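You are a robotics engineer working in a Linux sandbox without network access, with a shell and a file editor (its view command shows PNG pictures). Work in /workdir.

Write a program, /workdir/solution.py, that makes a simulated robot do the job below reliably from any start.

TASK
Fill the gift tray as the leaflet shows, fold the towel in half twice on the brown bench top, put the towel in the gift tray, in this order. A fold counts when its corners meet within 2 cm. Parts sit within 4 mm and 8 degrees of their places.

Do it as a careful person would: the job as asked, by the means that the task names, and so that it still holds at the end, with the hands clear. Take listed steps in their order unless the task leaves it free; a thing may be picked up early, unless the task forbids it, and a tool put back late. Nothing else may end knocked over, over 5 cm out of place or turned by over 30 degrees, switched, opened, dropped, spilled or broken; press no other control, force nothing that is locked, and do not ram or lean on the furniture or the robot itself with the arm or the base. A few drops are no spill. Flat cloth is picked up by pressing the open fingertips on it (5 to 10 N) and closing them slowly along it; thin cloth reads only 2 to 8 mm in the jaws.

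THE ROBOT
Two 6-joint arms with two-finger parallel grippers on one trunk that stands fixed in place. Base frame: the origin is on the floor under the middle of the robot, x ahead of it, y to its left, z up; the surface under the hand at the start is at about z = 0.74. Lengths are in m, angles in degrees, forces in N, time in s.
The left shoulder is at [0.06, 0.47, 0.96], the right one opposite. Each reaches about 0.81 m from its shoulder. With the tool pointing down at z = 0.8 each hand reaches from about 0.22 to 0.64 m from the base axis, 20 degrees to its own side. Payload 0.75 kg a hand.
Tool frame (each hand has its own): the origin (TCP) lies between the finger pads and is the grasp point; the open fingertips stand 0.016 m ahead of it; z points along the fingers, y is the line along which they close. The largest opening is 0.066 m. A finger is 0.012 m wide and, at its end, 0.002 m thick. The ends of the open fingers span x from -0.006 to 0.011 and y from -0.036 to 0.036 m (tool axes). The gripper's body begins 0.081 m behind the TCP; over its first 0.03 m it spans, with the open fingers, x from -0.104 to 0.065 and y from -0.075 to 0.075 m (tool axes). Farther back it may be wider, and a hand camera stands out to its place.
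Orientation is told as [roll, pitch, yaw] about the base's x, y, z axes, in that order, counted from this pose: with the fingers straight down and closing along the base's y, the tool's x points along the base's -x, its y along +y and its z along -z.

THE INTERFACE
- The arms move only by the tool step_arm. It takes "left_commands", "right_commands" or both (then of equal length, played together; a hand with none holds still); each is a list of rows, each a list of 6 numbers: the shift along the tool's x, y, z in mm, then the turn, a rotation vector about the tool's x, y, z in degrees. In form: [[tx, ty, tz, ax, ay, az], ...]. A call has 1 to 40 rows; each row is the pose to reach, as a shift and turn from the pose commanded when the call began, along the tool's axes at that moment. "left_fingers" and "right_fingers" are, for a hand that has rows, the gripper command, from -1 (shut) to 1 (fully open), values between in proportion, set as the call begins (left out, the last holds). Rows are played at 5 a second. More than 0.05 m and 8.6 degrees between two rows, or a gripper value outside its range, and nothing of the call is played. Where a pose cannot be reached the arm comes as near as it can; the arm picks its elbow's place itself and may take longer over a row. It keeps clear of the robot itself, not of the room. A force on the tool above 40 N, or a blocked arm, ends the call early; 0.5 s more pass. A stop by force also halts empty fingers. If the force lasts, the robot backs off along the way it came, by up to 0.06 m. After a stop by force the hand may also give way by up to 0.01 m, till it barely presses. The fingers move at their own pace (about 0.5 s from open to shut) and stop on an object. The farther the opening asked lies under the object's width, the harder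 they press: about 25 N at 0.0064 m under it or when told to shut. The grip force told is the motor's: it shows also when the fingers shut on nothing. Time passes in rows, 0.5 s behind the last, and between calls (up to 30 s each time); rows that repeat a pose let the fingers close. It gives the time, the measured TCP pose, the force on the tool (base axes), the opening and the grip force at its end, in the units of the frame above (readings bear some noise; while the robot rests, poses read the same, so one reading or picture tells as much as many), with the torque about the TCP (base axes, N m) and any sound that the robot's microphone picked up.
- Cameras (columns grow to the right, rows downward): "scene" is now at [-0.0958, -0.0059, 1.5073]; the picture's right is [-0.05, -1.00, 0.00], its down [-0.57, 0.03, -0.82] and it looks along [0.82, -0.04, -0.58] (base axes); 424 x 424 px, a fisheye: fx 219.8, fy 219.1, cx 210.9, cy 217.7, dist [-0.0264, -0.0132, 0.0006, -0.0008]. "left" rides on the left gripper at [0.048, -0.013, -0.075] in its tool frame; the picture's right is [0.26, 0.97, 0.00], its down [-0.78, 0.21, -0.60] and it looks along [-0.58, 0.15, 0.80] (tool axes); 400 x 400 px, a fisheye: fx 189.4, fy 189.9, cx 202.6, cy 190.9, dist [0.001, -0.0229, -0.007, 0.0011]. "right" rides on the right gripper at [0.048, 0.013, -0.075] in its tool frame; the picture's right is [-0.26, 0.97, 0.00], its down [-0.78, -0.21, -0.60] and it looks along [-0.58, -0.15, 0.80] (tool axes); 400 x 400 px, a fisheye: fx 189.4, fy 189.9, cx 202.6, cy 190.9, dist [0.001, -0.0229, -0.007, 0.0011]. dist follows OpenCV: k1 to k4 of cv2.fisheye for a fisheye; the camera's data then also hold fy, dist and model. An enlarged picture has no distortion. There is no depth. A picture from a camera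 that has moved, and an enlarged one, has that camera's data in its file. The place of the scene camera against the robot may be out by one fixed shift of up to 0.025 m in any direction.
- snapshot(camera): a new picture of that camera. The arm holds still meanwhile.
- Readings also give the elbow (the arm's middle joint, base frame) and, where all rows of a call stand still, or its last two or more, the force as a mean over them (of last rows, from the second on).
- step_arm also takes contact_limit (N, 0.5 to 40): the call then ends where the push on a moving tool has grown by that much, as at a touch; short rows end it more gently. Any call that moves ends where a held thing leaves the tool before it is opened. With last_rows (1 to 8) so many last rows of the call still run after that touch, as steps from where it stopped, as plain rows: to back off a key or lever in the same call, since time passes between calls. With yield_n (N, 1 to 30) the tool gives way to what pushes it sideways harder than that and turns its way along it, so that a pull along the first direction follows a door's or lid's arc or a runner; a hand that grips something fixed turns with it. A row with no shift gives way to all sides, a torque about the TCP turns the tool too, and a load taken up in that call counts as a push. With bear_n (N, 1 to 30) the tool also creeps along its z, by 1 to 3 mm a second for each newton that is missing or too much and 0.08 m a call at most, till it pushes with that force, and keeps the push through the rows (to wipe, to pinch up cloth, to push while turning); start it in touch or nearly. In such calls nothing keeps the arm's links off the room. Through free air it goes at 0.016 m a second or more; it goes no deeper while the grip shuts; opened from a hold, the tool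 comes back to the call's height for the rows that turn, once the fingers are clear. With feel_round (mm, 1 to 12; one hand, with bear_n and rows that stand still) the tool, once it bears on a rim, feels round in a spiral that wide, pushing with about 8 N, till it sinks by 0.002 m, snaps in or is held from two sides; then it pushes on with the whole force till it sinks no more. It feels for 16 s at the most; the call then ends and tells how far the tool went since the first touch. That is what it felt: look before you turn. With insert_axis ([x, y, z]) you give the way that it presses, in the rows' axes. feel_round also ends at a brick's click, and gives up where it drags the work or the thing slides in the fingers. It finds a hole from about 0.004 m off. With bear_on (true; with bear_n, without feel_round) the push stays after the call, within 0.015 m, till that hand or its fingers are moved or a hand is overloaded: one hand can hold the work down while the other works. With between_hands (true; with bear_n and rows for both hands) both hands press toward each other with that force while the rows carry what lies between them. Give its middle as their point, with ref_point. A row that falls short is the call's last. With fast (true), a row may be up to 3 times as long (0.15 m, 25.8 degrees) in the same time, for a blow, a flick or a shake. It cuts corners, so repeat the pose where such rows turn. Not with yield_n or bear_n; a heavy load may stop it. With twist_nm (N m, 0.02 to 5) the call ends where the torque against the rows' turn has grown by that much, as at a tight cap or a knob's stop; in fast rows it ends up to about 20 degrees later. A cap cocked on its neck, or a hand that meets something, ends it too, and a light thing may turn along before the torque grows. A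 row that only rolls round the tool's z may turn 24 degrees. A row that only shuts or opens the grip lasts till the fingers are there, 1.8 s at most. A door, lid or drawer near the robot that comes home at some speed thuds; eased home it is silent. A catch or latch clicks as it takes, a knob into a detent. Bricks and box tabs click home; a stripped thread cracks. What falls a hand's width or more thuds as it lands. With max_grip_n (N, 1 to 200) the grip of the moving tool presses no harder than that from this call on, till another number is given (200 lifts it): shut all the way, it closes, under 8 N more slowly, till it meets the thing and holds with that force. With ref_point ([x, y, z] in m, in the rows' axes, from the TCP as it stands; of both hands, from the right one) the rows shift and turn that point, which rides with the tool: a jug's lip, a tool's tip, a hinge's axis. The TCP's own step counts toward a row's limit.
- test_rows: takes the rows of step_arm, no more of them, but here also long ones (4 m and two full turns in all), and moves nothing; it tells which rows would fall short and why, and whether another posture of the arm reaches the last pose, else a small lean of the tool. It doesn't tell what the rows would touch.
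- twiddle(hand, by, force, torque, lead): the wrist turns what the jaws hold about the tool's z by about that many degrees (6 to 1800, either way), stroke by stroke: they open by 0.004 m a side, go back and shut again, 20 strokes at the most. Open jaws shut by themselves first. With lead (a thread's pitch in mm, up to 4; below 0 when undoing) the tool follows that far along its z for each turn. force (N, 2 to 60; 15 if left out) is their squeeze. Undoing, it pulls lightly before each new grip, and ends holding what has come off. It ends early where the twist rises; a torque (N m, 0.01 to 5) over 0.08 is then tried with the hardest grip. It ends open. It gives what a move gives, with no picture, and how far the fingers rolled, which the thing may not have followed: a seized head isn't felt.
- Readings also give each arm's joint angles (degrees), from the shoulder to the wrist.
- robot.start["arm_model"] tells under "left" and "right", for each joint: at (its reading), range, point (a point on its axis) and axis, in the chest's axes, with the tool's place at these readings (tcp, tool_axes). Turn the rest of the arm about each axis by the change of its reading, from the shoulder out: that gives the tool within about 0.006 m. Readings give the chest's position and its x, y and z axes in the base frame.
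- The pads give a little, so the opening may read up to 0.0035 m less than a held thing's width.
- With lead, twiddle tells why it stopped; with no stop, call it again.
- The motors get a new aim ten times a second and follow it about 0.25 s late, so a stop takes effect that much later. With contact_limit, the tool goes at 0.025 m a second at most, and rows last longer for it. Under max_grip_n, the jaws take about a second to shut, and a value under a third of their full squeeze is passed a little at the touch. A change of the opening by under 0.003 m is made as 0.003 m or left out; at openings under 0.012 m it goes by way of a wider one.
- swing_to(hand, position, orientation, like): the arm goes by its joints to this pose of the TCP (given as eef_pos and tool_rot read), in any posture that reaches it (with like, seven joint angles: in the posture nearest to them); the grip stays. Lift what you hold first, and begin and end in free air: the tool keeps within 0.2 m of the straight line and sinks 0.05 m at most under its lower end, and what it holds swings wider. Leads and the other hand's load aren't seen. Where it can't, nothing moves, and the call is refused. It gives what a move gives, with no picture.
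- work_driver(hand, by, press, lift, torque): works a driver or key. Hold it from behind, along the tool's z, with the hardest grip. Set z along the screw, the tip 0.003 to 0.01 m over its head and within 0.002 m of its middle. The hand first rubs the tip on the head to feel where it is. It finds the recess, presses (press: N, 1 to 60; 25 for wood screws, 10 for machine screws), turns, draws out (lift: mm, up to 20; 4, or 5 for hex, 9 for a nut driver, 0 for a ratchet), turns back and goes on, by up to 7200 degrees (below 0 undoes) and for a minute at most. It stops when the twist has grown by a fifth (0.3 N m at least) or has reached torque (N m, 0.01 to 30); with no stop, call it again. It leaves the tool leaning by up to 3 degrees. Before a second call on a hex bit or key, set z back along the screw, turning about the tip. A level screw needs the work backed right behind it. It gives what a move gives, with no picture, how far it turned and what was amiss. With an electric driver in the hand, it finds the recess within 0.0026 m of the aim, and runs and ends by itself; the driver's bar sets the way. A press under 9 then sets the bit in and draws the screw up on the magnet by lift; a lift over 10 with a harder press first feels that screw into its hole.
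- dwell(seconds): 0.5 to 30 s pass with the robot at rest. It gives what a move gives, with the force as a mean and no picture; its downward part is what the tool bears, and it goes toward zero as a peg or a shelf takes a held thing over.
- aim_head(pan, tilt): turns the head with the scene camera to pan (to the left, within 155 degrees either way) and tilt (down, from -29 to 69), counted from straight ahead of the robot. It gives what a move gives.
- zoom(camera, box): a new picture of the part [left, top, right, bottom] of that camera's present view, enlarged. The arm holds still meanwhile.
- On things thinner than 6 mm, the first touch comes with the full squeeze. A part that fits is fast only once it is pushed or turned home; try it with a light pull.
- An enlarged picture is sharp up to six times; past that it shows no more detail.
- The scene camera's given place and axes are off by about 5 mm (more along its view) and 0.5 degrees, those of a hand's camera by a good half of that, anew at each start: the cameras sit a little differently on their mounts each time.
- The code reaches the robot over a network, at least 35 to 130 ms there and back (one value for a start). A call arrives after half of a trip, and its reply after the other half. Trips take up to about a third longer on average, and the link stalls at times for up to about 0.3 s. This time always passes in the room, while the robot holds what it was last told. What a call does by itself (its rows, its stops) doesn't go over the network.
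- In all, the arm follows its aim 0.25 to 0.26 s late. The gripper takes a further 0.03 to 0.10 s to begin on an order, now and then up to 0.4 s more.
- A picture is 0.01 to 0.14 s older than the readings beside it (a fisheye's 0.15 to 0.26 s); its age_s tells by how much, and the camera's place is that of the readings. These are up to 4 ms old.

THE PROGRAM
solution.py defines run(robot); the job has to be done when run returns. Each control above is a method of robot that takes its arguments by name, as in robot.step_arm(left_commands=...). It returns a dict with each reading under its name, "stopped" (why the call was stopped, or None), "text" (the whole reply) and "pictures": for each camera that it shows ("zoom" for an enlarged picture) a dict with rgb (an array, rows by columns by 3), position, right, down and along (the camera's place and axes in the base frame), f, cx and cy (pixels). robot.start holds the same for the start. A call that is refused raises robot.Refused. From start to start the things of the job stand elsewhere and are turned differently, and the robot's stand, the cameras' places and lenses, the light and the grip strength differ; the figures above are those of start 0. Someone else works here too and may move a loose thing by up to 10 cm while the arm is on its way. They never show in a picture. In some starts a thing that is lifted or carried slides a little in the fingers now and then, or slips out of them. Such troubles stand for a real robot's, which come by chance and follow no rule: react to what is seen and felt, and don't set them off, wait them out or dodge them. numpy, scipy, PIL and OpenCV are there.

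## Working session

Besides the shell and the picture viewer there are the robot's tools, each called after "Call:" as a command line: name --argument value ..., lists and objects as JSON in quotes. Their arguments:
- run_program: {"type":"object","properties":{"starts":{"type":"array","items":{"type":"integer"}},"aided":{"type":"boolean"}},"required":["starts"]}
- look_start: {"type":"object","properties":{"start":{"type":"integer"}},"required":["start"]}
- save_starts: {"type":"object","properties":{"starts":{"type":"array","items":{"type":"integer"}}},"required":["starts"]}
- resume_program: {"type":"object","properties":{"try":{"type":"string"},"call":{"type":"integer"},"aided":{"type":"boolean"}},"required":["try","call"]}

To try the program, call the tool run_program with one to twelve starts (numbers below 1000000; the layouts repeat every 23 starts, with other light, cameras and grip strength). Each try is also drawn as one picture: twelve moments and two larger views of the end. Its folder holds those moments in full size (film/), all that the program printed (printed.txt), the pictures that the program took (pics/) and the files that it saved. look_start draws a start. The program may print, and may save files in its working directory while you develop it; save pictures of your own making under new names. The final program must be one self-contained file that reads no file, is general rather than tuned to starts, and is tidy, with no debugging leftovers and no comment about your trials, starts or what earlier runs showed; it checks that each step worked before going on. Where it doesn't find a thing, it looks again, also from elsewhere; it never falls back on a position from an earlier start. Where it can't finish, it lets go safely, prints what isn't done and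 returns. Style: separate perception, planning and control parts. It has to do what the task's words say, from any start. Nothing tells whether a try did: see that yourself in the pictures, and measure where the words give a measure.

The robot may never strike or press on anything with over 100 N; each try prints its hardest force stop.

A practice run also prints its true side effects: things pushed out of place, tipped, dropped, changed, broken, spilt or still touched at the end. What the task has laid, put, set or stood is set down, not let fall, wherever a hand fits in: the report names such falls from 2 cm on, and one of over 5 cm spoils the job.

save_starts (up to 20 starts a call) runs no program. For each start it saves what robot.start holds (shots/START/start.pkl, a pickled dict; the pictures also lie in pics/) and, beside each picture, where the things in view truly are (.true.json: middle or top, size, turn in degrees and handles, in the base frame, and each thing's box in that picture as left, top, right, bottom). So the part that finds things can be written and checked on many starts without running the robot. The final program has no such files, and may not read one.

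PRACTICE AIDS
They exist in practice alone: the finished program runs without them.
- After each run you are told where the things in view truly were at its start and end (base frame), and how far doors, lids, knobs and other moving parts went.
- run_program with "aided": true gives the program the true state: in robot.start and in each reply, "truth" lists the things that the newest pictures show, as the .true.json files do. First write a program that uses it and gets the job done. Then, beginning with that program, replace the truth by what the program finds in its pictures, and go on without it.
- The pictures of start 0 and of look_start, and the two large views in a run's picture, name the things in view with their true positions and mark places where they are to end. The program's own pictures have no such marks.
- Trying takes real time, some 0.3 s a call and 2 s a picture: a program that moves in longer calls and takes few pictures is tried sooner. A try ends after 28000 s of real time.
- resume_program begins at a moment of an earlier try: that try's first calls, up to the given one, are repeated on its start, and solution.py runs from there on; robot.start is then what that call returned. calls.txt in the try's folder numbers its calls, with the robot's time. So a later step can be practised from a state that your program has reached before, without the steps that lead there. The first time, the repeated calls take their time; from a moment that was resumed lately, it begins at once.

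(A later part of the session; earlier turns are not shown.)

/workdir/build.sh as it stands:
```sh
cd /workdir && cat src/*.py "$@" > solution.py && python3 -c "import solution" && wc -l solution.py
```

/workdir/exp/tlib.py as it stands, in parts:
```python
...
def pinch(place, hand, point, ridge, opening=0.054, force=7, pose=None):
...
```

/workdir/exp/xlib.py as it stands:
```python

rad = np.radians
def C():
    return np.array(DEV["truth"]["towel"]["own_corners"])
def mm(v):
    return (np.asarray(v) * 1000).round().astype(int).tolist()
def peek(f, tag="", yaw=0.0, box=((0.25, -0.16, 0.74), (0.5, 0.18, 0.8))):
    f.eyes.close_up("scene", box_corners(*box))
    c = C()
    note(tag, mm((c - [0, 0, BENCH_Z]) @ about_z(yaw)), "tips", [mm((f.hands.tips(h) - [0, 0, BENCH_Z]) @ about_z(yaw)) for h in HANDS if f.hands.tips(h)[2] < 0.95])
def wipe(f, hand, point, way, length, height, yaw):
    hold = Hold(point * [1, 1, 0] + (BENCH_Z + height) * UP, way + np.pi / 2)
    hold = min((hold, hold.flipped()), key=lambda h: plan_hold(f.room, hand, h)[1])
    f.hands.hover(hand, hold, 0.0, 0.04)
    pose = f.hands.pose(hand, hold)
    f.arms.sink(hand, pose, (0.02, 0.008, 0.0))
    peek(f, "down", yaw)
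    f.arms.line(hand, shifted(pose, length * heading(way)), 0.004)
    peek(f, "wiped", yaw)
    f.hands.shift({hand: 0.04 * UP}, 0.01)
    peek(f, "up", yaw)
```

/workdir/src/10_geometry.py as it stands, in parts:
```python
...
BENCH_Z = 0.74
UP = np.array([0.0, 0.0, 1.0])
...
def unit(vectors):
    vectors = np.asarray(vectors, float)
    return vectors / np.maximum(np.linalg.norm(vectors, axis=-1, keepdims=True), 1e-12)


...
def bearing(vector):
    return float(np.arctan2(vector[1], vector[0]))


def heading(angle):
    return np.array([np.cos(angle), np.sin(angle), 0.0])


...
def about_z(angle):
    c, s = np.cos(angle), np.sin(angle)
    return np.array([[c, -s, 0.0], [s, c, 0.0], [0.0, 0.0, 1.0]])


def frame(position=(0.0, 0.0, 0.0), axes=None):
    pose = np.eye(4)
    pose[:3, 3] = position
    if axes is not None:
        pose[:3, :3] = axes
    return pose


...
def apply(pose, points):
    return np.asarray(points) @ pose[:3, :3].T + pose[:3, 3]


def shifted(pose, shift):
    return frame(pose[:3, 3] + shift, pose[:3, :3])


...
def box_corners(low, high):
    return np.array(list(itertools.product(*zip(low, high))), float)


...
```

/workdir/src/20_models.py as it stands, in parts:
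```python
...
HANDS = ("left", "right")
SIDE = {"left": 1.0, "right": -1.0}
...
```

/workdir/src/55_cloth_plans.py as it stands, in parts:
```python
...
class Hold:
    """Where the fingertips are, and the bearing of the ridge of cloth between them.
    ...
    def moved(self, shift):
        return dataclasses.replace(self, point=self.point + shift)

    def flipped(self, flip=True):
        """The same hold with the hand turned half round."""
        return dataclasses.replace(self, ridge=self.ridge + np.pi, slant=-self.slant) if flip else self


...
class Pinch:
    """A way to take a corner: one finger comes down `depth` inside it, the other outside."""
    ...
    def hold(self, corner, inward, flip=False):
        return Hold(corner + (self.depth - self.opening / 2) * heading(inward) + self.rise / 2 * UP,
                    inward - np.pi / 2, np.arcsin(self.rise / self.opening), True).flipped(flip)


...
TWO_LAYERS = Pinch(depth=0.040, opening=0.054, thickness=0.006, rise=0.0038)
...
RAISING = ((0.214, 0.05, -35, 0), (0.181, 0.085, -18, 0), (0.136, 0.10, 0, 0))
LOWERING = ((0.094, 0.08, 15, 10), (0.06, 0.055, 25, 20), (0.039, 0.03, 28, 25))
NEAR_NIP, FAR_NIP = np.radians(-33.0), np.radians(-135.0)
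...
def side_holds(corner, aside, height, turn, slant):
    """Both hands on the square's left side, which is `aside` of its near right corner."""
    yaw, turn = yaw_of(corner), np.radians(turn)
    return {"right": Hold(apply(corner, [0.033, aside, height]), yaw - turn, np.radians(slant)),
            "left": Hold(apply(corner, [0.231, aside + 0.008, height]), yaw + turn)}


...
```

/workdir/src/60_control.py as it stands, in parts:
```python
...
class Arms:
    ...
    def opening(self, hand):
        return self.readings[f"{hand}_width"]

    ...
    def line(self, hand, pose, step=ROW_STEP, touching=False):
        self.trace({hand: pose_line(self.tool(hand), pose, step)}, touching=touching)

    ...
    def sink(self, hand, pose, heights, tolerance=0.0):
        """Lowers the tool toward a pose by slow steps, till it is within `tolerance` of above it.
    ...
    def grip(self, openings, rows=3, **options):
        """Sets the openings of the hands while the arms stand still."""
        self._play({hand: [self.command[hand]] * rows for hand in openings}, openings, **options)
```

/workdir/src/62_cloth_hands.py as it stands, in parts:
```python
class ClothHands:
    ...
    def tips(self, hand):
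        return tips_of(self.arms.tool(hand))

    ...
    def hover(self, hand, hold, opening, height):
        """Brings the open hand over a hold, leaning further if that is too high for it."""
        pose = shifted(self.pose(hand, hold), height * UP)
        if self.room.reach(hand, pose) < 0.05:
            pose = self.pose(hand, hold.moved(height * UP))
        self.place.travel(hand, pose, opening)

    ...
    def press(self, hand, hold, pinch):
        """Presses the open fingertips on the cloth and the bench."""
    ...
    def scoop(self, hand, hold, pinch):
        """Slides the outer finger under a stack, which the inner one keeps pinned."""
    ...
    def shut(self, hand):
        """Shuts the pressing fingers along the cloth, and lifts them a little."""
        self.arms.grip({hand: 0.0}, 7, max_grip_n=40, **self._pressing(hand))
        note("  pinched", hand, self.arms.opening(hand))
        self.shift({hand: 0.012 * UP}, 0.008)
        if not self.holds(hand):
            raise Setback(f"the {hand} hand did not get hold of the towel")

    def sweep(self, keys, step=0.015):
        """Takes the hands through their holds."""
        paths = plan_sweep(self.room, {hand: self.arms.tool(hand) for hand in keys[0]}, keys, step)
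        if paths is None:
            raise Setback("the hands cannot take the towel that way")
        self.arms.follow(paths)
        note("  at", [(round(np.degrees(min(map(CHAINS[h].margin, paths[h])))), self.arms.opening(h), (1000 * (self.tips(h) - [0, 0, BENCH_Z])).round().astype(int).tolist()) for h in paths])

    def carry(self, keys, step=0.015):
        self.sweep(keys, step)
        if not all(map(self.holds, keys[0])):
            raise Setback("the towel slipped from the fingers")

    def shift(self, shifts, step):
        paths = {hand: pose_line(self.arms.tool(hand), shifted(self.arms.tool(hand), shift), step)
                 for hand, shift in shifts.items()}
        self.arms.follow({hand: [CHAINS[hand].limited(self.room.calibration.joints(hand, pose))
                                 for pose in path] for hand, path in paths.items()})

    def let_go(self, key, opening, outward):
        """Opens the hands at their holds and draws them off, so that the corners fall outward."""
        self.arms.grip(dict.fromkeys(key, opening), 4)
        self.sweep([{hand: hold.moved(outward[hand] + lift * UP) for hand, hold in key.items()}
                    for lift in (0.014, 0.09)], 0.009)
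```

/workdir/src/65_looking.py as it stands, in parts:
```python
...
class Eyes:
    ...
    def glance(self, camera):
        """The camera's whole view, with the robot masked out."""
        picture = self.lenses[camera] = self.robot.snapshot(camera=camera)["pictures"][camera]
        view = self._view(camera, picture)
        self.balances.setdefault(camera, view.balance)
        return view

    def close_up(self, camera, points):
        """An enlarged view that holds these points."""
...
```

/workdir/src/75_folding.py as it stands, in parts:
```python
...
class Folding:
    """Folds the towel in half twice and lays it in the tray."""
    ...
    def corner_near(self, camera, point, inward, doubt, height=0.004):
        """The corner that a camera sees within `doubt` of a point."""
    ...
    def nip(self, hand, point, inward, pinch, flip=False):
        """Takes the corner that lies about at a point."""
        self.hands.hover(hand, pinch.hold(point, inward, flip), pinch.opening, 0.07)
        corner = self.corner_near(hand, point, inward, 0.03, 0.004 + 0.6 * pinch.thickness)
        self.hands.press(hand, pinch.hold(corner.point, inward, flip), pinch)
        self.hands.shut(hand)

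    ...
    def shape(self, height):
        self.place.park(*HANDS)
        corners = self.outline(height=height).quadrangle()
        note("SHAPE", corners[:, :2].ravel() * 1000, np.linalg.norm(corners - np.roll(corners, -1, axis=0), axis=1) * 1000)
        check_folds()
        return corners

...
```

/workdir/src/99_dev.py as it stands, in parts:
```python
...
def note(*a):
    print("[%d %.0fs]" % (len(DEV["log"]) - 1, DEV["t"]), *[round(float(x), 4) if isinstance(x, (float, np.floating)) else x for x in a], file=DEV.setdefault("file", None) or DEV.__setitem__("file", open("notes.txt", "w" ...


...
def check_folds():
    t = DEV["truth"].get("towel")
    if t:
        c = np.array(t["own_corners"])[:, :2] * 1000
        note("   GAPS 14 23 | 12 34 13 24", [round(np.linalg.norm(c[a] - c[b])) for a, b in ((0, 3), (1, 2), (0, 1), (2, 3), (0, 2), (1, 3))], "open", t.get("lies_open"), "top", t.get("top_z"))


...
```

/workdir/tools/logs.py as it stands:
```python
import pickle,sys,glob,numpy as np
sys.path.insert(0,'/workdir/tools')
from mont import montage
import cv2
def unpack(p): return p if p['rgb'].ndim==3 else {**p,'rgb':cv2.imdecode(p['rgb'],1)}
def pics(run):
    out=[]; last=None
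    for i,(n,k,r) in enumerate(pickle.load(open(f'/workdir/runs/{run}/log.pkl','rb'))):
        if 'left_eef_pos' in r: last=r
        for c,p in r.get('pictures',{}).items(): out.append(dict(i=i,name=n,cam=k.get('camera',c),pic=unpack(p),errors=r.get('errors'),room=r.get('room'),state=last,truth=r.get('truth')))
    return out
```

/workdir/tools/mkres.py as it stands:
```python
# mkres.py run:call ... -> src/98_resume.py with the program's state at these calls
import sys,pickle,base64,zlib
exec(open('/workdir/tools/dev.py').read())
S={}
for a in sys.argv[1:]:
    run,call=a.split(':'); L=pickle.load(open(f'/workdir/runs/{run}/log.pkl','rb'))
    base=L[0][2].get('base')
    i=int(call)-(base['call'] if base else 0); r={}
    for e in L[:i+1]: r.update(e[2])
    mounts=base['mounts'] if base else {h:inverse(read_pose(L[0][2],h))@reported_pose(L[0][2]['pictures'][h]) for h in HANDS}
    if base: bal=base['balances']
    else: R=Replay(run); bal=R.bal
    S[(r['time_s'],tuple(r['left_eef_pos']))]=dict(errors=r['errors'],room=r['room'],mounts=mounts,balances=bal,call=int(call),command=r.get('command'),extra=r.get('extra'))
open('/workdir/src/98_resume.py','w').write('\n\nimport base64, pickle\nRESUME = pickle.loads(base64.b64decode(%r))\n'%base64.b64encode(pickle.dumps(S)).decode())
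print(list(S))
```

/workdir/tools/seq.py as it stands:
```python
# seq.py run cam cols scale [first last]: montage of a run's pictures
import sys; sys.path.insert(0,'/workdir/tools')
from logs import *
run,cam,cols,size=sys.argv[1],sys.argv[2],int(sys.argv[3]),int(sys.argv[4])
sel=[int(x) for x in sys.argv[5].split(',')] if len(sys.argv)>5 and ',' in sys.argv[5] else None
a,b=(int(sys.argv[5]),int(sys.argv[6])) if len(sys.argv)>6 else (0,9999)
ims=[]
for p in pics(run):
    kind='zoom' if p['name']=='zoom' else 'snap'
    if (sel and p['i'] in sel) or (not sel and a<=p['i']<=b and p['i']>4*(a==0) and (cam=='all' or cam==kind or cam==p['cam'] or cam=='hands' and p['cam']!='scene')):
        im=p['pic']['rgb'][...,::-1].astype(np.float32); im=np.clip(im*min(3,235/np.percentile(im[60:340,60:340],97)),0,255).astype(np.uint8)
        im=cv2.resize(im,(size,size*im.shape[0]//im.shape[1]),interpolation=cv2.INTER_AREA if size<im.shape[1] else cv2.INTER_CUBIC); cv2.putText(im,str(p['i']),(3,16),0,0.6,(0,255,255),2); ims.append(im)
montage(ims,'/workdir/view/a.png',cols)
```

View /workdir/view/a.png

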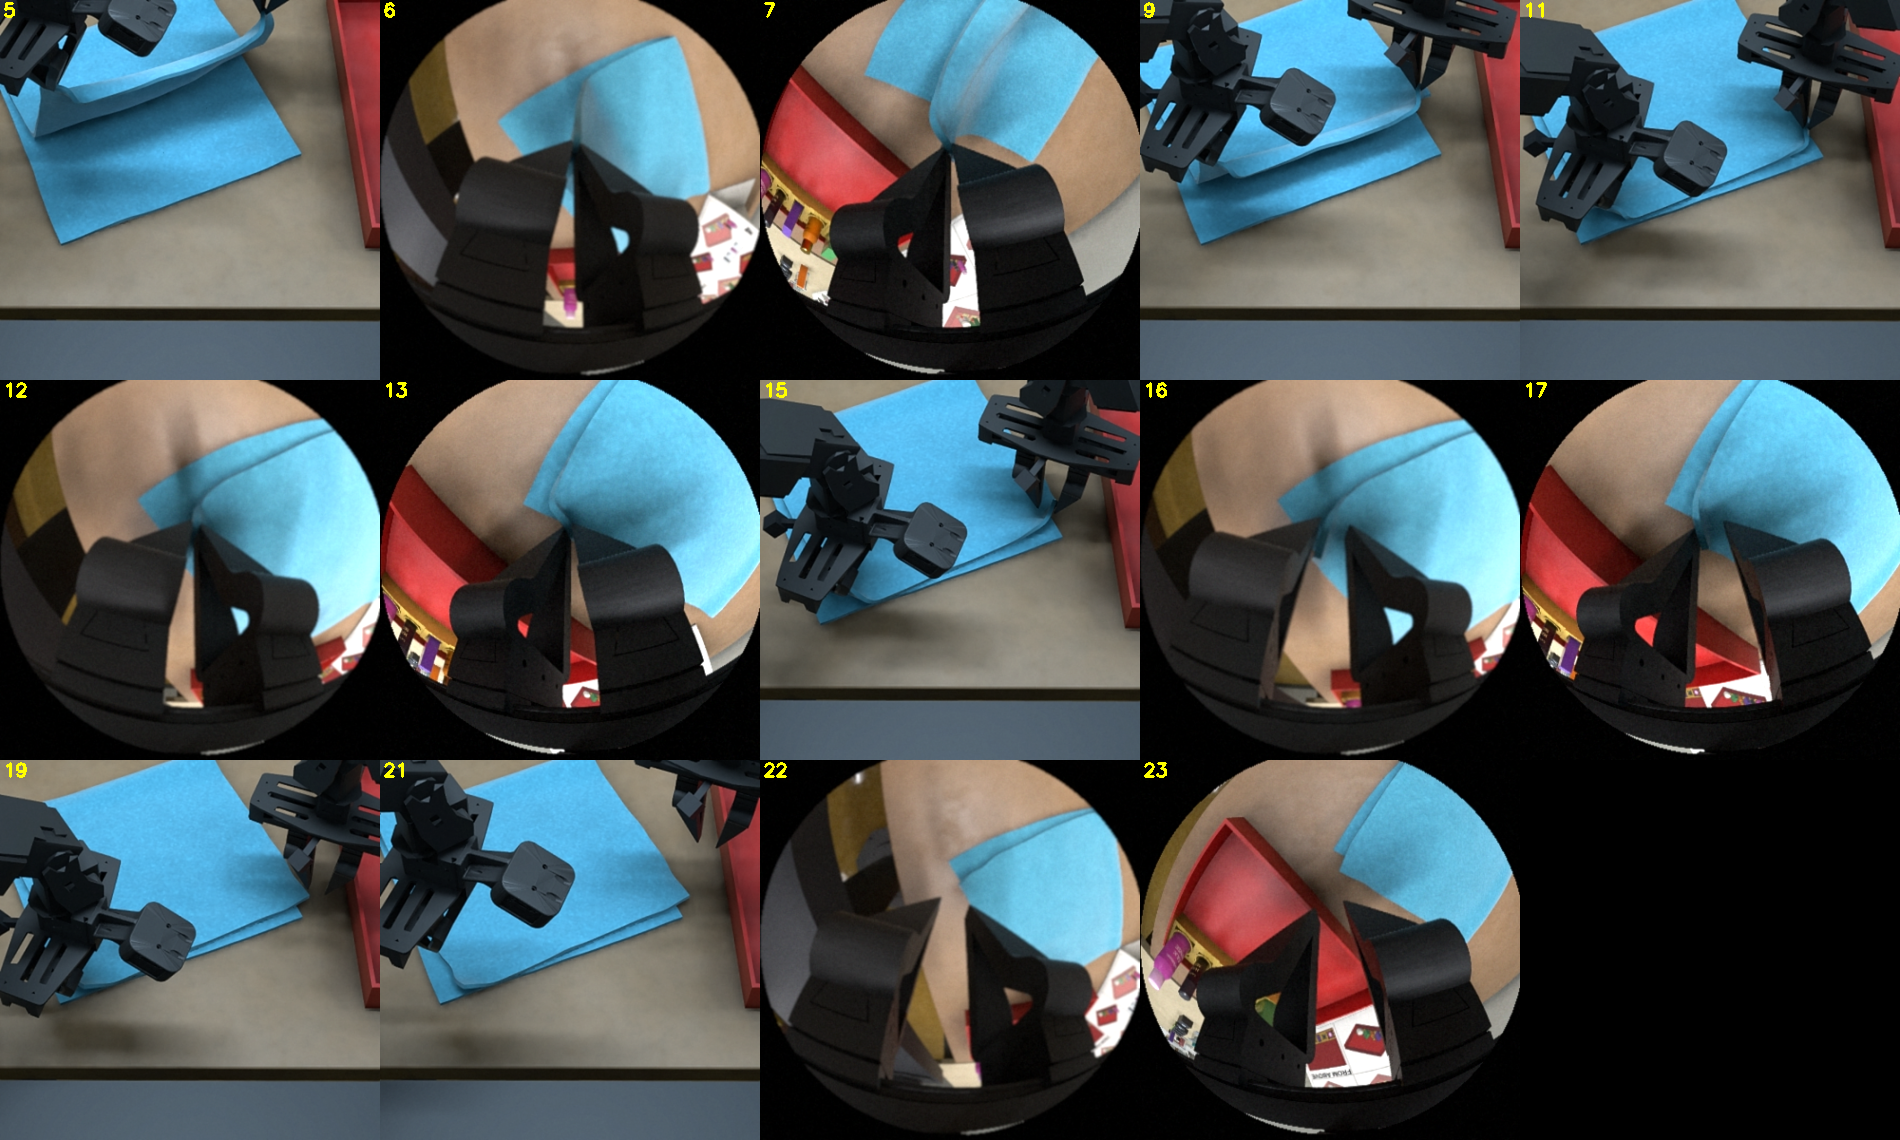

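```bash
cd /workdir && sed -n 186,222p runs/054_start2/calls.txt | cut -c1-100 | tail -14; python3 tools/mkres.py 010_start2:188 010_start3:229 010_start5:297 010_start7:213 025_start2:250 030_start7:252 041_start7:302 054_start2:225 054_start2:259 054_start2:217 >/dev/null && cat > exp/x1.py <<'EOF'

def landing(corners, yaw, ahead, height, aside=0.0):
    return {hand: Hold(corners[hand] + about_z(yaw) @ [ahead, -SIDE[hand] * 0.017 - aside, height],
                       yaw - np.pi / 2 - SIDE[hand] * np.pi / 4) for hand in HANDS}

def experiment(place):
    f = Folding(place)
    yaw = rad(23.7)
    box = ((0.27, -0.15, 0.74), (0.42, 0.15, 0.8))
    site = frame([0.3415, 0.004, BENCH_Z], about_z(yaw))
    corners = {hand: apply(site, [0, SIDE[hand] * 0.128, 0]) for hand in HANDS}
    for key in ((0.17, 0.195), (0.095, 0.12), (0.045, 0.06), (0.019, 0.02)):
        f.hands.carry([landing(corners, yaw, *key)], 0.012)
        peek(f, "key", yaw, box)
        for hand in HANDS:
            try:
                corners[hand] = f.corner_near(hand, corners[hand], yaw - SIDE[hand] * np.pi / 4, 0.03).point
            except Setback:
                pass
        note("seen", [mm(corners[h] @ about_z(yaw))[:2] for h in HANDS])
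    f.hands.let_go(landing(corners, yaw, *key), 0.016, {hand: 0.03 * unit(site[:3, :2] @ [-1.0, SIDE[hand]]) for hand in HANDS})
    peek(f, "off", yaw, box)
    f.shape(0.008)
EOF
sh build.sh exp/xlib.py exp/x1.py
```

```text
209 379.6 s step_arm
210 381.7 s step_arm
211 383.7 s step_arm
212 386.2 s step_arm
213 387.4 s step_arm
214 396.2 s step_arm
215 398.4 s step_arm
216 406.4 s step_arm
217 406.5 s zoom
218 412.1 s step_arm
219 412.2 s zoom
220 415.8 s step_arm
221 417.7 s step_arm
222 421.4 s step_arm
2714 solution.py
```

Call:
resume_program --try "054_start2" --call 217 --aided true

```text
start 2: the program ran to its end; ended at 434 s after 26 calls; force stops 0; side effects: none; picture: runs/057_start2/film.png
truly, at the start (base frame, m): gift tray middle [0.449, -0.286, 0.76], turned 91.0 degrees; hair mask jar middle [0.4, -0.053, 0.765], turned 105.0 degrees; shampoo bar box middle [0.33, -0.08, 0.775], turned -94.0 degrees; hair oil bottle middle [0.508, -0.047, 0.785], turned -54.0 degrees; hair tie box middle [0.509, 0.024, 0.78], turned 73.0 degrees; hair mist bottle middle [0.579, -0.033, 0.789], turned -60.0 degrees; conditioner bottle middle [0.283, 0.023, 0.799], turned -172.0 degrees; towel middle [0.404, 0.303, 0.757], its own corners [[0.321, 0.422, 0.743], [0.415, 0.323, 0.743], [0.549, 0.191, 0.743], [0.3, 0.17, 0.743]], 36% lying open; brown bench top top [0.605, 0.02, 0.74], turned -90.0 degrees; gift tray top [0.449, -0.253, 0.744], turned 91.0 degrees
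truly, at the end (base frame, m): gift tray middle [0.451, -0.285, 0.76], turned 91.0 degrees; hair mask jar middle [0.575, -0.372, 0.769], turned 90.0 degrees; shampoo bar box middle [0.518, -0.372, 0.779], turned -89.0 degrees; hair oil bottle middle [0.47, -0.373, 0.789], turned -100.0 degrees; hair tie box middle [0.423, -0.374, 0.784], turned 91.0 degrees; hair mist bottle middle [0.378, -0.374, 0.793], turned -134.0 degrees; conditioner bottle middle [0.325, -0.375, 0.803], turned 144.0 degrees; towel middle [0.451, 0.052, 0.746], its own corners [[0.291, 0.124, 0.743], [0.393, -0.111, 0.743], [0.401, -0.113, 0.756], [0.292, 0.109, 0.76]], 52% lying open; brown bench top top [0.605, 0.02, 0.74], turned -90.0 degrees; gift tray top [0.451, -0.252, 0.744], turned 91.0 degrees; sun fluid box middle [0.535, -0.82, 0.789], turned -75.0 degrees; wide lock lid middle [0.45, -0.895, 0.757], turned -99.0 degrees
```

```bash
cd /workdir && r=$(ls runs | tail -1); grep -v "sink\|  at \|towel\|corner" runs/$r/notes.txt | sed 's/array//g' | cut -c1-260
```

```text
[6 411s] key [[316, -3, 3], [315, -260, 3], [489, -250, 190], [477, -29, 200]] tips [[481, -24, 192], [487, -252, 190]]
[8 411s] seen [[314, -6], [314, -262]]
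[10 415s] key [[316, -3, 3], [315, -260, 3], [413, -250, 120], [402, -29, 128]] tips [[407, -25, 120], [411, -251, 119]]
[12 415s] seen [[314, -2], [315, -264]]
[14 418s] key [[316, -3, 3], [315, -260, 3], [364, -250, 57], [353, -27, 68]] tips [[356, -22, 61], [362, -250, 56]]
[16 418s] seen [[314, -2], [316, -263]]
[18 421s] key [[316, -3, 3], [316, -261, 3], [342, -248, 22], [327, -26, 27]] tips [[331, -21, 20], [340, -249, 21]]
[20 421s] seen [[314, -2], [316, -263]]
[23 427s] off [[316, -3, 3], [315, -260, 3], [322, -265, 16], [311, -18, 20]] tips [[308, 3, 108], [317, -274, 107]]
[26 434s] SHAPE [ 285.8  120.3  392.3 -123.3  618.2  -15.9  512.4  219.1] [265.9 250.1 257.8 247.2]
[26 434s]    GAPS 14 23 | 12 34 13 24 [15, 8, 256, 247, 261, 242] open 0.52 top 0.76
[26 434s] real 74.0105 cpu 2.0512
```

```bash
cd /workdir && cat > tools/res.sh <<'EOF'
# res.sh run:call ... -> adds these moments to the resume table
cd /workdir; touch tools/moments.txt; for a in "$@"; do grep -qx "$a" tools/moments.txt || echo "$a" >> tools/moments.txt; done
python3 tools/mkres.py $(tail -14 tools/moments.txt) 010_start2:188 010_start3:229 010_start5:297 010_start7:213 >/dev/null
EOF
cat > tools/n.sh <<'EOF'
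# n.sh [pattern to drop] -> the notes of the latest run
cd /workdir; r=$(ls runs | tail -1); echo $r; grep -v "sink\|  at \|  towel\|real\|${1:-corner}" runs/$r/notes.txt | sed 's/array//g; s/np.float64//g; s/ [0-9]*s\]/]/' | cut -c1-220
EOF
sh tools/res.sh 041_start7:302 030_start7:252 054_start2:259 054_start2:217 057_start2:237 && cat > exp/x1.py <<'EOF'

def experiment(place):
    f = Folding(place)
    yaw = rad(23.7)
    box = ((0.27, -0.15, 0.74), (0.42, 0.15, 0.8))
    key = {hand: Hold(f.hands.tips(hand) * [1, 1, 0] + BENCH_Z * UP, yaw - np.pi / 2 - SIDE[hand] * np.pi / 4) for hand in HANDS}
    out = {hand: unit(about_z(yaw) @ [-1.0, SIDE[hand], 0]) for hand in HANDS}
    f.arms.grip(dict.fromkeys(key, 0.03), 4)
    peek(f, "open", yaw, box)
    f.eyes.glance("left")
    for far, z in ((0.0, 0.014), (0.02, 0.014), (0.045, 0.014), (0.05, 0.08)):
        f.hands.sweep([{hand: hold.moved(far * out[hand] + z * UP) for hand, hold in key.items()}], 0.006)
        peek(f, "draw", yaw, box)
        f.eyes.glance("left")
EOF
sh build.sh exp/xlib.py exp/x1.py
```

```text
2705 solution.py
```

Call:
resume_program --try "057_start2" --call 237 --aided true

```text
start 2: the program ran to its end; ended at 434 s after 19 calls; force stops 0; side effects: none; picture: runs/058_start2/film.png
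truly, at the start (base frame, m): gift tray middle [0.449, -0.286, 0.76], turned 91.0 degrees; hair mask jar middle [0.4, -0.053, 0.765], turned 105.0 degrees; shampoo bar box middle [0.33, -0.08, 0.775], turned -94.0 degrees; hair oil bottle middle [0.508, -0.047, 0.785], turned -54.0 degrees; hair tie box middle [0.509, 0.024, 0.78], turned 73.0 degrees; hair mist bottle middle [0.579, -0.033, 0.789], turned -60.0 degrees; conditioner bottle middle [0.283, 0.023, 0.799], turned -172.0 degrees; towel middle [0.404, 0.303, 0.757], its own corners [[0.321, 0.422, 0.743], [0.415, 0.323, 0.743], [0.549, 0.191, 0.743], [0.3, 0.17, 0.743]], 36% lying open; brown bench top top [0.605, 0.02, 0.74], turned -90.0 degrees; gift tray top [0.449, -0.253, 0.744], turned 91.0 degrees
truly, at the end (base frame, m): gift tray middle [0.45, -0.287, 0.76], turned 91.0 degrees; hair mask jar middle [0.575, -0.372, 0.769], turned 91.0 degrees; shampoo bar box middle [0.518, -0.373, 0.779], turned -89.0 degrees; hair oil bottle middle [0.47, -0.375, 0.789], turned -99.0 degrees; hair tie box middle [0.423, -0.376, 0.784], turned 91.0 degrees; hair mist bottle middle [0.377, -0.376, 0.793], turned -133.0 degrees; conditioner bottle middle [0.324, -0.378, 0.803], turned 144.0 degrees; towel middle [0.451, 0.052, 0.746], its own corners [[0.291, 0.124, 0.743], [0.393, -0.112, 0.743], [0.4, -0.115, 0.755], [0.291, 0.11, 0.76]], 52% lying open; brown bench top top [0.605, 0.02, 0.74], turned -90.0 degrees; gift tray top [0.449, -0.254, 0.744], turned 91.0 degrees; gift set leaflet middle [0.753, -0.242, 0.873], turned -85.0 degrees
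```

```bash
cd /workdir && sh tools/n.sh; python3 tools/seq.py $(ls runs | tail -1) left 5 380 5 99
```

```text
058_start2
[6] open [[316, -3, 3], [315, -260, 3], [336, -260, 27], [312, -19, 23]] tips [[330, -20, 19], [340, -250, 21]]
[9] draw [[316, -3, 3], [315, -260, 3], [334, -260, 23], [313, -19, 19]] tips [[330, -20, 13], [341, -253, 14]]
[12] draw [[316, -3, 3], [314, -261, 3], [320, -267, 12], [311, -16, 19]] tips [[315, -7, 13], [330, -268, 11]]
[15] draw [[316, -3, 3], [315, -261, 3], [320, -267, 13], [311, -16, 20]] tips [[297, 10, 14], [312, -284, 16]]
[18] draw [[316, -3, 3], [315, -261, 3], [320, -266, 15], [311, -16, 20]] tips [[292, 15, 78], [305, -290, 77]]
```

View /workdir/view/a.png

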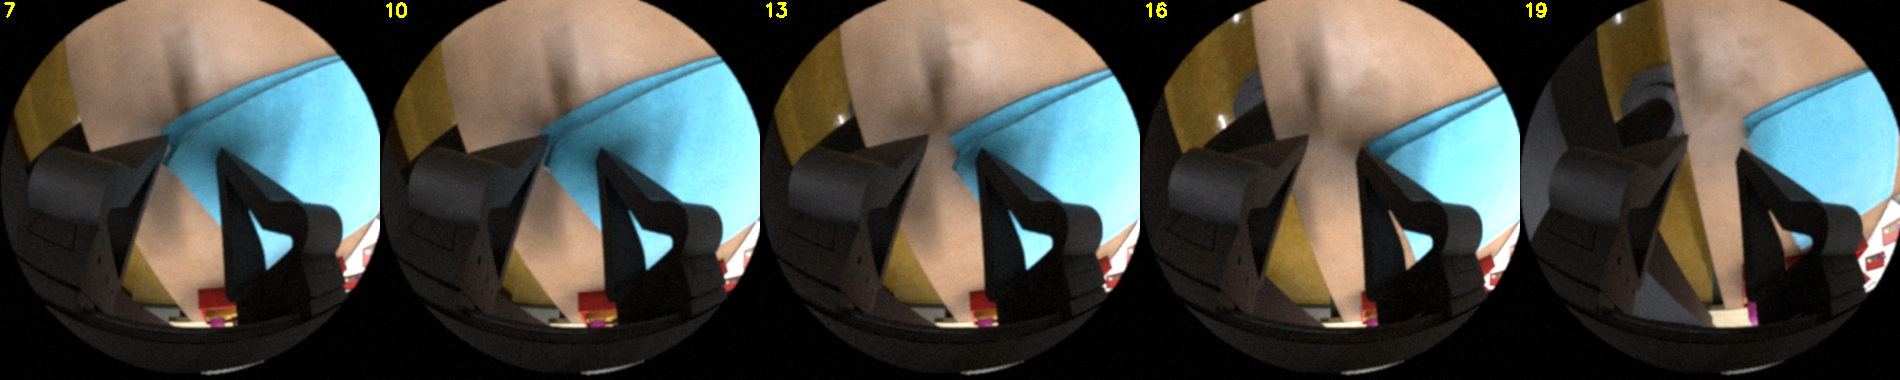

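```bash
cd /workdir && sh tools/res.sh 057_start2:243 && cat >> exp/xlib.py <<'EOF'

def rel(f, tag, yaw, box=((0.25, -0.16, 0.74), (0.5, 0.18, 0.83))):
    f.eyes.close_up("scene", box_corners(*box))
    c = (C() - [0, 0, BENCH_Z]) @ about_z(yaw)
    t = (f.hands.tips("right") - [0, 0, BENCH_Z]) @ about_z(yaw)
    note(tag, "c2", mm(c[1]), "c3-c2", mm(c[2] - c[1]), "tip-c2", mm(t - c[1]), "c1-tip", mm(c[0] - t), "c4-tip", mm(c[3] - t), "c1-c2", mm(c[0] - c[1])[:2], "c4-c2", mm(c[3] - c[1])[:2], f.arms.opening("right"))

def scoop2(f, hand, point, inward, pinch, flip, stack, openings):
    f.hands.hover(hand, pinch.hold(point, inward, flip), pinch.opening, 0.07)
    corner = f.corner_near(hand, point, inward, 0.03, 0.004 + 0.6 * pinch.thickness)
    hold = pinch.hold(corner.point, inward, flip)
    f.hands.press(hand, hold, pinch)
    f.eyes.glance(hand)
    f.hands.PRESSED_STACK, f.hands.SCOOP_OPENINGS = stack, openings
    f.hands.scoop(hand, hold, pinch)
    f.eyes.glance(hand)
    f.hands.shut(hand)
    f.eyes.glance(hand)
EOF
cat > exp/x2.py <<'EOF'

def experiment(place):
    f = Folding(place)
    square = f.shape(0.008)
    yaw = bearing(square[2:].mean(0) - square[:2].mean(0))
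    rel(f, "start", yaw)
    two = Pinch(depth=0.036, opening=0.05, thickness=0.006, rise=0.0045)
    scoop2(f, "right", square[0], yaw - rad(45), two, True, 0.0045, (0.036, 0.024, 0.013))
    rel(f, "near", yaw)
    f.nip("left", square[3], yaw + FAR_NIP, TWO_LAYERS, True)
    rel(f, "far", yaw)
    corner = frame(square[1], about_z(yaw))
    for key in RAISING:
        f.hands.carry([side_holds(corner, *key)], 0.012)
        rel(f, "key", yaw)
    corner[:3, 3] = C()[1] * [1, 1, 0] + BENCH_Z * UP
    for key in LOWERING:
        f.hands.carry([side_holds(corner, *key)], 0.012)
        rel(f, "key", yaw)
    f.eyes.glance("right")
    f.hands.let_go(side_holds(corner, *LOWERING[-1]), 0.018,
                   {"right": -0.03 * heading(yaw + 0.95), "left": 0.02 * heading(yaw - 0.95)})
    rel(f, "off", yaw)
    f.eyes.glance("right")
    check_folds()
EOF
sh build.sh exp/xlib.py exp/x2.py
```

```text
2734 solution.py
```

Call:
resume_program --try "057_start2" --call 243 --aided true

```text
start 2: the program ran to its end; ended at 525 s after 57 calls; force stops 0; side effects: none; picture: runs/059_start2/film.png
truly, at the start (base frame, m): gift tray middle [0.449, -0.286, 0.76], turned 91.0 degrees; hair mask jar middle [0.4, -0.053, 0.765], turned 105.0 degrees; shampoo bar box middle [0.33, -0.08, 0.775], turned -94.0 degrees; hair oil bottle middle [0.508, -0.047, 0.785], turned -54.0 degrees; hair tie box middle [0.509, 0.024, 0.78], turned 73.0 degrees; hair mist bottle middle [0.579, -0.033, 0.789], turned -60.0 degrees; conditioner bottle middle [0.283, 0.023, 0.799], turned -172.0 degrees; towel middle [0.404, 0.303, 0.757], its own corners [[0.321, 0.422, 0.743], [0.415, 0.323, 0.743], [0.549, 0.191, 0.743], [0.3, 0.17, 0.743]], 36% lying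 open; brown bench top top [0.605, 0.02, 0.74], turned -90.0 degrees; gift tray top [0.449, -0.253, 0.744], turned 91.0 degrees
truly, at the end (base frame, m): gift tray middle [0.451, -0.285, 0.76], turned 91.0 degrees; hair mask jar middle [0.575, -0.372, 0.769], turned 90.0 degrees; shampoo bar box middle [0.518, -0.372, 0.779], turned -89.0 degrees; hair oil bottle middle [0.47, -0.373, 0.789], turned -100.0 degrees; hair tie box middle [0.423, -0.374, 0.784], turned 91.0 degrees; hair mist bottle middle [0.378, -0.374, 0.793], turned -134.0 degrees; conditioner bottle middle [0.325, -0.375, 0.803], turned 144.0 degrees; towel middle [0.472, 0.01, 0.752], its own corners [[0.399, -0.072, 0.763], [0.392, -0.1, 0.743], [0.399, -0.103, 0.751], [0.39, -0.092, 0.755]], 28% lying open; brown bench top top [0.605, 0.02, 0.74], turned -90.0 degrees; gift tray top [0.451, -0.252, 0.744], turned 91.0 degrees; gift set leaflet middle [0.753, -0.242, 0.873], turned -85.0 degrees
```

```bash
cd /workdir && sh tools/n.sh; python3 tools/seq.py $(ls runs | tail -1) all 5 340 8 99
```

```text
059_start2
[6] SHAPE [ 285.8  120.3  392.3 -123.3  618.2  -16.   512.4  219.1] [265.8 250.  257.8 247.2]
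[6]    GAPS 14 23 | 12 34 13 24 [15, 8, 256, 247, 261, 242] open 0.52 top 0.76
[7] start c2 [312, -264, 3] c3-c2 [6, -5, 13] tip-c2 [-319, -417, 298] c1-tip [324, 673, -298] c4-tip [319, 659, -281] c1-c2 [5, 256] c4-c2 [-1, 242] 0.0166
[14]   pressed right -6.2441 [ 5.3 -4.   3.5] tilt 18.7024 reach 6.9019
[18]   pressed right 7.1346 [-5.5  5.7  3.6] tilt 18.7024 reach 6.9019
[22]   pressed right -1.26 [2.2 2.3 3.7] tilt 18.7024 reach 6.9019
[28]   pinched right 0.0043
[31] near c2 [305, -251, 3] c3-c2 [6, -6, 11] tip-c2 [40, 222, 7] c1-tip [1, 5, -3] c4-tip [-13, 3, 27] c1-c2 [41, 227] c4-c2 [27, 225] 0.004
[37]   pressed left -0.5384 [-1.8  0.2  0.1] tilt 5.0268 reach 20.6195
[38]   pinched left 0.0065
[40] far c2 [314, -250, 3] c3-c2 [5, -6, 11] tip-c2 [35, 218, 13] c1-tip [1, 5, -3] c4-tip [-13, 4, 27] c1-c2 [36, 223] c4-c2 [22, 222] 0.004
[42] key c2 [315, -250, 3] c3-c2 [6, -5, 11] tip-c2 [29, 183, 43] c1-tip [2, 5, -1] c4-tip [-9, -5, 28] c1-c2 [31, 188] c4-c2 [20, 178] 0.004
[44] key c2 [315, -252, 3] c3-c2 [6, -5, 11] tip-c2 [26, 154, 79] c1-tip [3, 5, -3] c4-tip [-8, -1, 27] c1-c2 [29, 159] c4-c2 [18, 153] 0.004
[46] key c2 [315, -254, 3] c3-c2 [6, -5, 11] tip-c2 [25, 111, 93] c1-tip [4, 4, -3] c4-tip [-6, 1, 27] c1-c2 [29, 115] c4-c2 [19, 112] 0.004
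[48] key c2 [315, -254, 3] c3-c2 [6, -5, 11] tip-c2 [35, 91, 77] c1-tip [4, 3, -3] c4-tip [-5, -2, 28] c1-c2 [39, 94] c4-c2 [30, 90] 0.004
[50] key c2 [315, -254, 3] c3-c2 [6, -5, 11] tip-c2 [34, 56, 49] c1-tip [4, 2, -2] c4-tip [-7, -6, 27] c1-c2 [39, 58] c4-c2 [27, 50] 0.004
[52] key c2 [315, -254, 3] c3-c2 [5, -6, 11] tip-c2 [33, 36, 26] c1-tip [4, 2, -2] c4-tip [-8, -8, 26] c1-c2 [37, 38] c4-c2 [25, 28] 0.004
[56] off c2 [315, -254, 3] c3-c2 [5, -6, 8] tip-c2 [13, 12, 112] c1-tip [5, 10, -92] c4-tip [-12, -4, -100] c1-c2 [18, 23] c4-c2 [1, 8] 0.0176
[57]    GAPS 14 23 | 12 34 13 24 [22, 8, 29, 14, 31, 8] open 0.28 top 0.777
```

View /workdir/view/a.png

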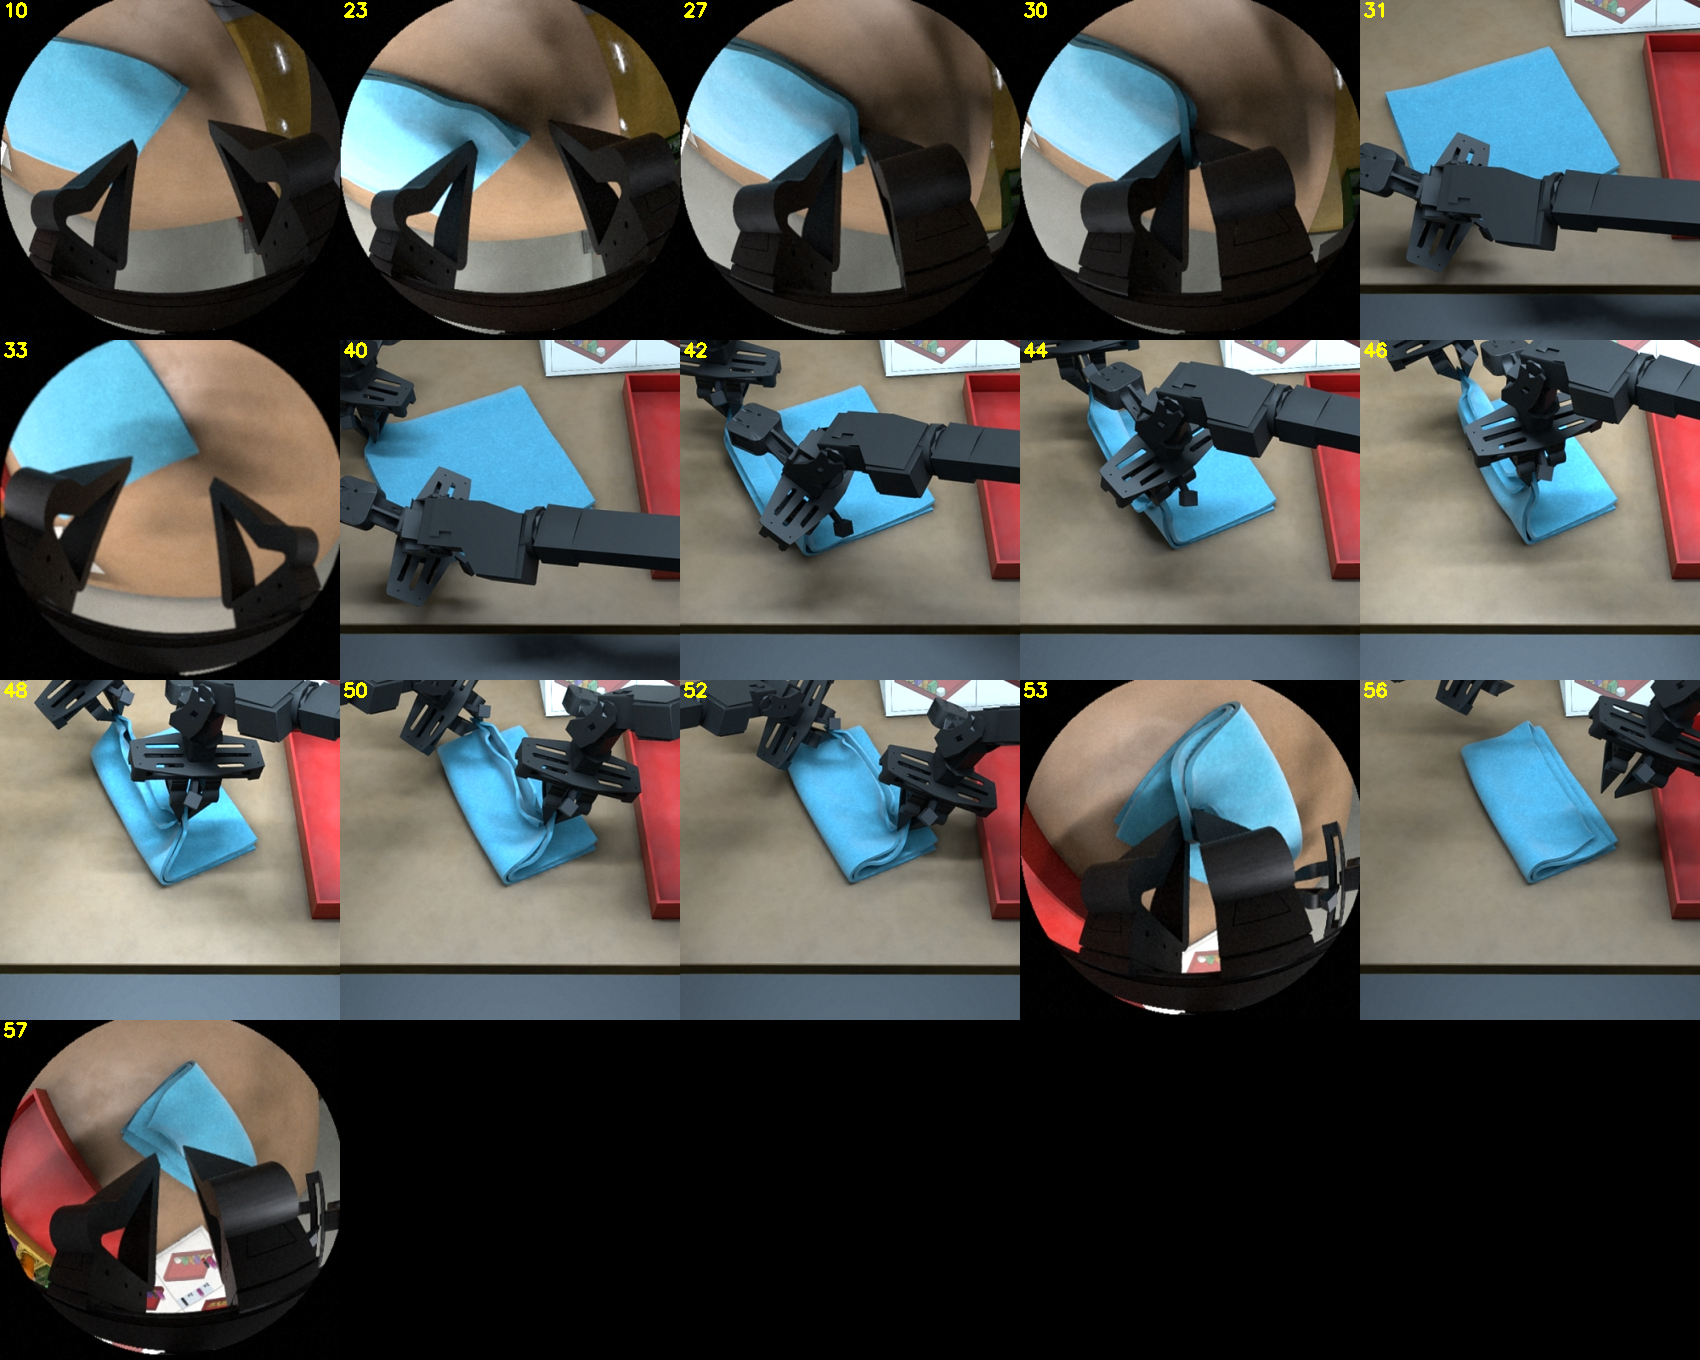

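```bash
cd /workdir && sh tools/res.sh 059_start2:300 059_start2:295 059_start2:283 && cat > exp/x1.py <<'EOF'

def experiment(place):
    f = Folding(place)
    yaw = rad(24.6)
    box = ((0.33, -0.13, 0.74), (0.44, 0.03, 0.78))
    rel(f, "start", yaw, box)
    for height in (0.024, 0.018, 0.013):
        c2 = C()[1]
        start = c2 + about_z(yaw) @ [0.035, 0.085, 0]
        way = yaw - rad(105)
        hold = Hold(start * [1, 1, 0] + (BENCH_Z + height) * UP, way + np.pi / 2).flipped()
        f.hands.hover("right", hold, 0.0, 0.04)
        pose = f.hands.pose("right", hold)
        f.arms.sink("right", pose, (0.02, 0.008, 0.0))
        rel(f, "down", yaw, box)
        f.arms.line("right", shifted(pose, 0.085 * heading(way)), 0.005)
        f.hands.shift({"right": 0.05 * UP}, 0.01)
        rel(f, "up", yaw, box)
EOF
sh build.sh exp/xlib.py exp/x1.py
```

```text
2727 solution.py
```

Call:
resume_program --try "059_start2" --call 300 --aided true

```text
start 2: the program ran to its end; ended at 579 s after 30 calls; force stops 0; side effects: none; picture: runs/060_start2/film.png
truly, at the start (base frame, m): gift tray middle [0.449, -0.286, 0.76], turned 91.0 degrees; hair mask jar middle [0.4, -0.053, 0.765], turned 105.0 degrees; shampoo bar box middle [0.33, -0.08, 0.775], turned -94.0 degrees; hair oil bottle middle [0.508, -0.047, 0.785], turned -54.0 degrees; hair tie box middle [0.509, 0.024, 0.78], turned 73.0 degrees; hair mist bottle middle [0.579, -0.033, 0.789], turned -60.0 degrees; conditioner bottle middle [0.283, 0.023, 0.799], turned -172.0 degrees; towel middle [0.404, 0.303, 0.757], its own corners [[0.321, 0.422, 0.743], [0.415, 0.323, 0.743], [0.549, 0.191, 0.743], [0.3, 0.17, 0.743]], 36% lying open; brown bench top top [0.605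, 0.02, 0.74], turned -90.0 degrees; gift tray top [0.449, -0.253, 0.744], turned 91.0 degrees
truly, at the end (base frame, m): gift tray middle [0.451, -0.302, 0.76], turned 91.0 degrees; hair mask jar middle [0.575, -0.387, 0.769], turned 91.0 degrees; shampoo bar box middle [0.519, -0.388, 0.779], turned -89.0 degrees; hair oil bottle middle [0.471, -0.389, 0.789], turned -100.0 degrees; hair tie box middle [0.424, -0.39, 0.784], turned 91.0 degrees; hair mist bottle middle [0.378, -0.39, 0.793], turned -134.0 degrees; conditioner bottle middle [0.325, -0.39, 0.803], turned 144.0 degrees; towel middle [0.461, -0.106, 0.756], its own corners [[0.432, -0.189, 0.811], [0.442, -0.174, 0.742], [0.449, -0.174, 0.757], [0.436, -0.174, 0.758]], 22% lying open; brown bench top top [0.605, 0.02, 0.74], turned -90.0 degrees; gift tray top [0.451, -0.269, 0.744], turned 91.0 degrees; gift set leaflet middle [0.753, -0.242, 0.873], turned -85.0 degrees
```

```bash
cd /workdir && sh tools/n.sh; python3 tools/seq.py $(ls runs | tail -1) zoom 4 380 4 99
```

```text
060_start2
[5] start c2 [315, -254, 3] c3-c2 [5, -6, 8] tip-c2 [13, 12, 112] c1-tip [5, 10, -92] c4-tip [-12, -4, -100] c1-c2 [18, 23] c4-c2 [2, 8] 0.0176
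[11] down c2 [315, -254, 3] c3-c2 [5, -6, 8] tip-c2 [35, 85, 20] c1-tip [-17, -62, 0] c4-tip [-33, -77, -8] c1-c2 [18, 23] c4-c2 [2, 8] 0.0
[14] up c2 [325, -305, 3] c3-c2 [7, -3, 8] tip-c2 [0, 50, 63] c1-tip [9, -27, -43] c4-tip [1, -42, -51] c1-c2 [9, 24] c4-c2 [1, 9] 0.0
[19] down c2 [325, -305, 3] c3-c2 [7, -3, 8] tip-c2 [34, 84, 14] c1-tip [-25, -61, 6] c4-tip [-33, -76, -2] c1-c2 [9, 23] c4-c2 [1, 9] 0.0
[22] up c2 [337, -329, 2] c3-c2 [7, -2, 14] tip-c2 [-1, 25, 59] c1-tip [0, -28, 2] c4-tip [-3, -22, -45] c1-c2 [0, -3] c4-c2 [-4, 3] 0.0
[27] down c2 [337, -329, 2] c3-c2 [7, -2, 14] tip-c2 [36, 86, 12] c1-tip [-36, -90, 48] c4-tip [-40, -83, 2] c1-c2 [-1, -4] c4-c2 [-4, 3] 0.0
[30] up c2 [329, -342, 2] c3-c2 [6, -3, 15] tip-c2 [17, 20, 56] c1-tip [-32, -30, 13] c4-tip [-22, -18, -40] c1-c2 [-15, -9] c4-c2 [-5, 2] 0.0
```

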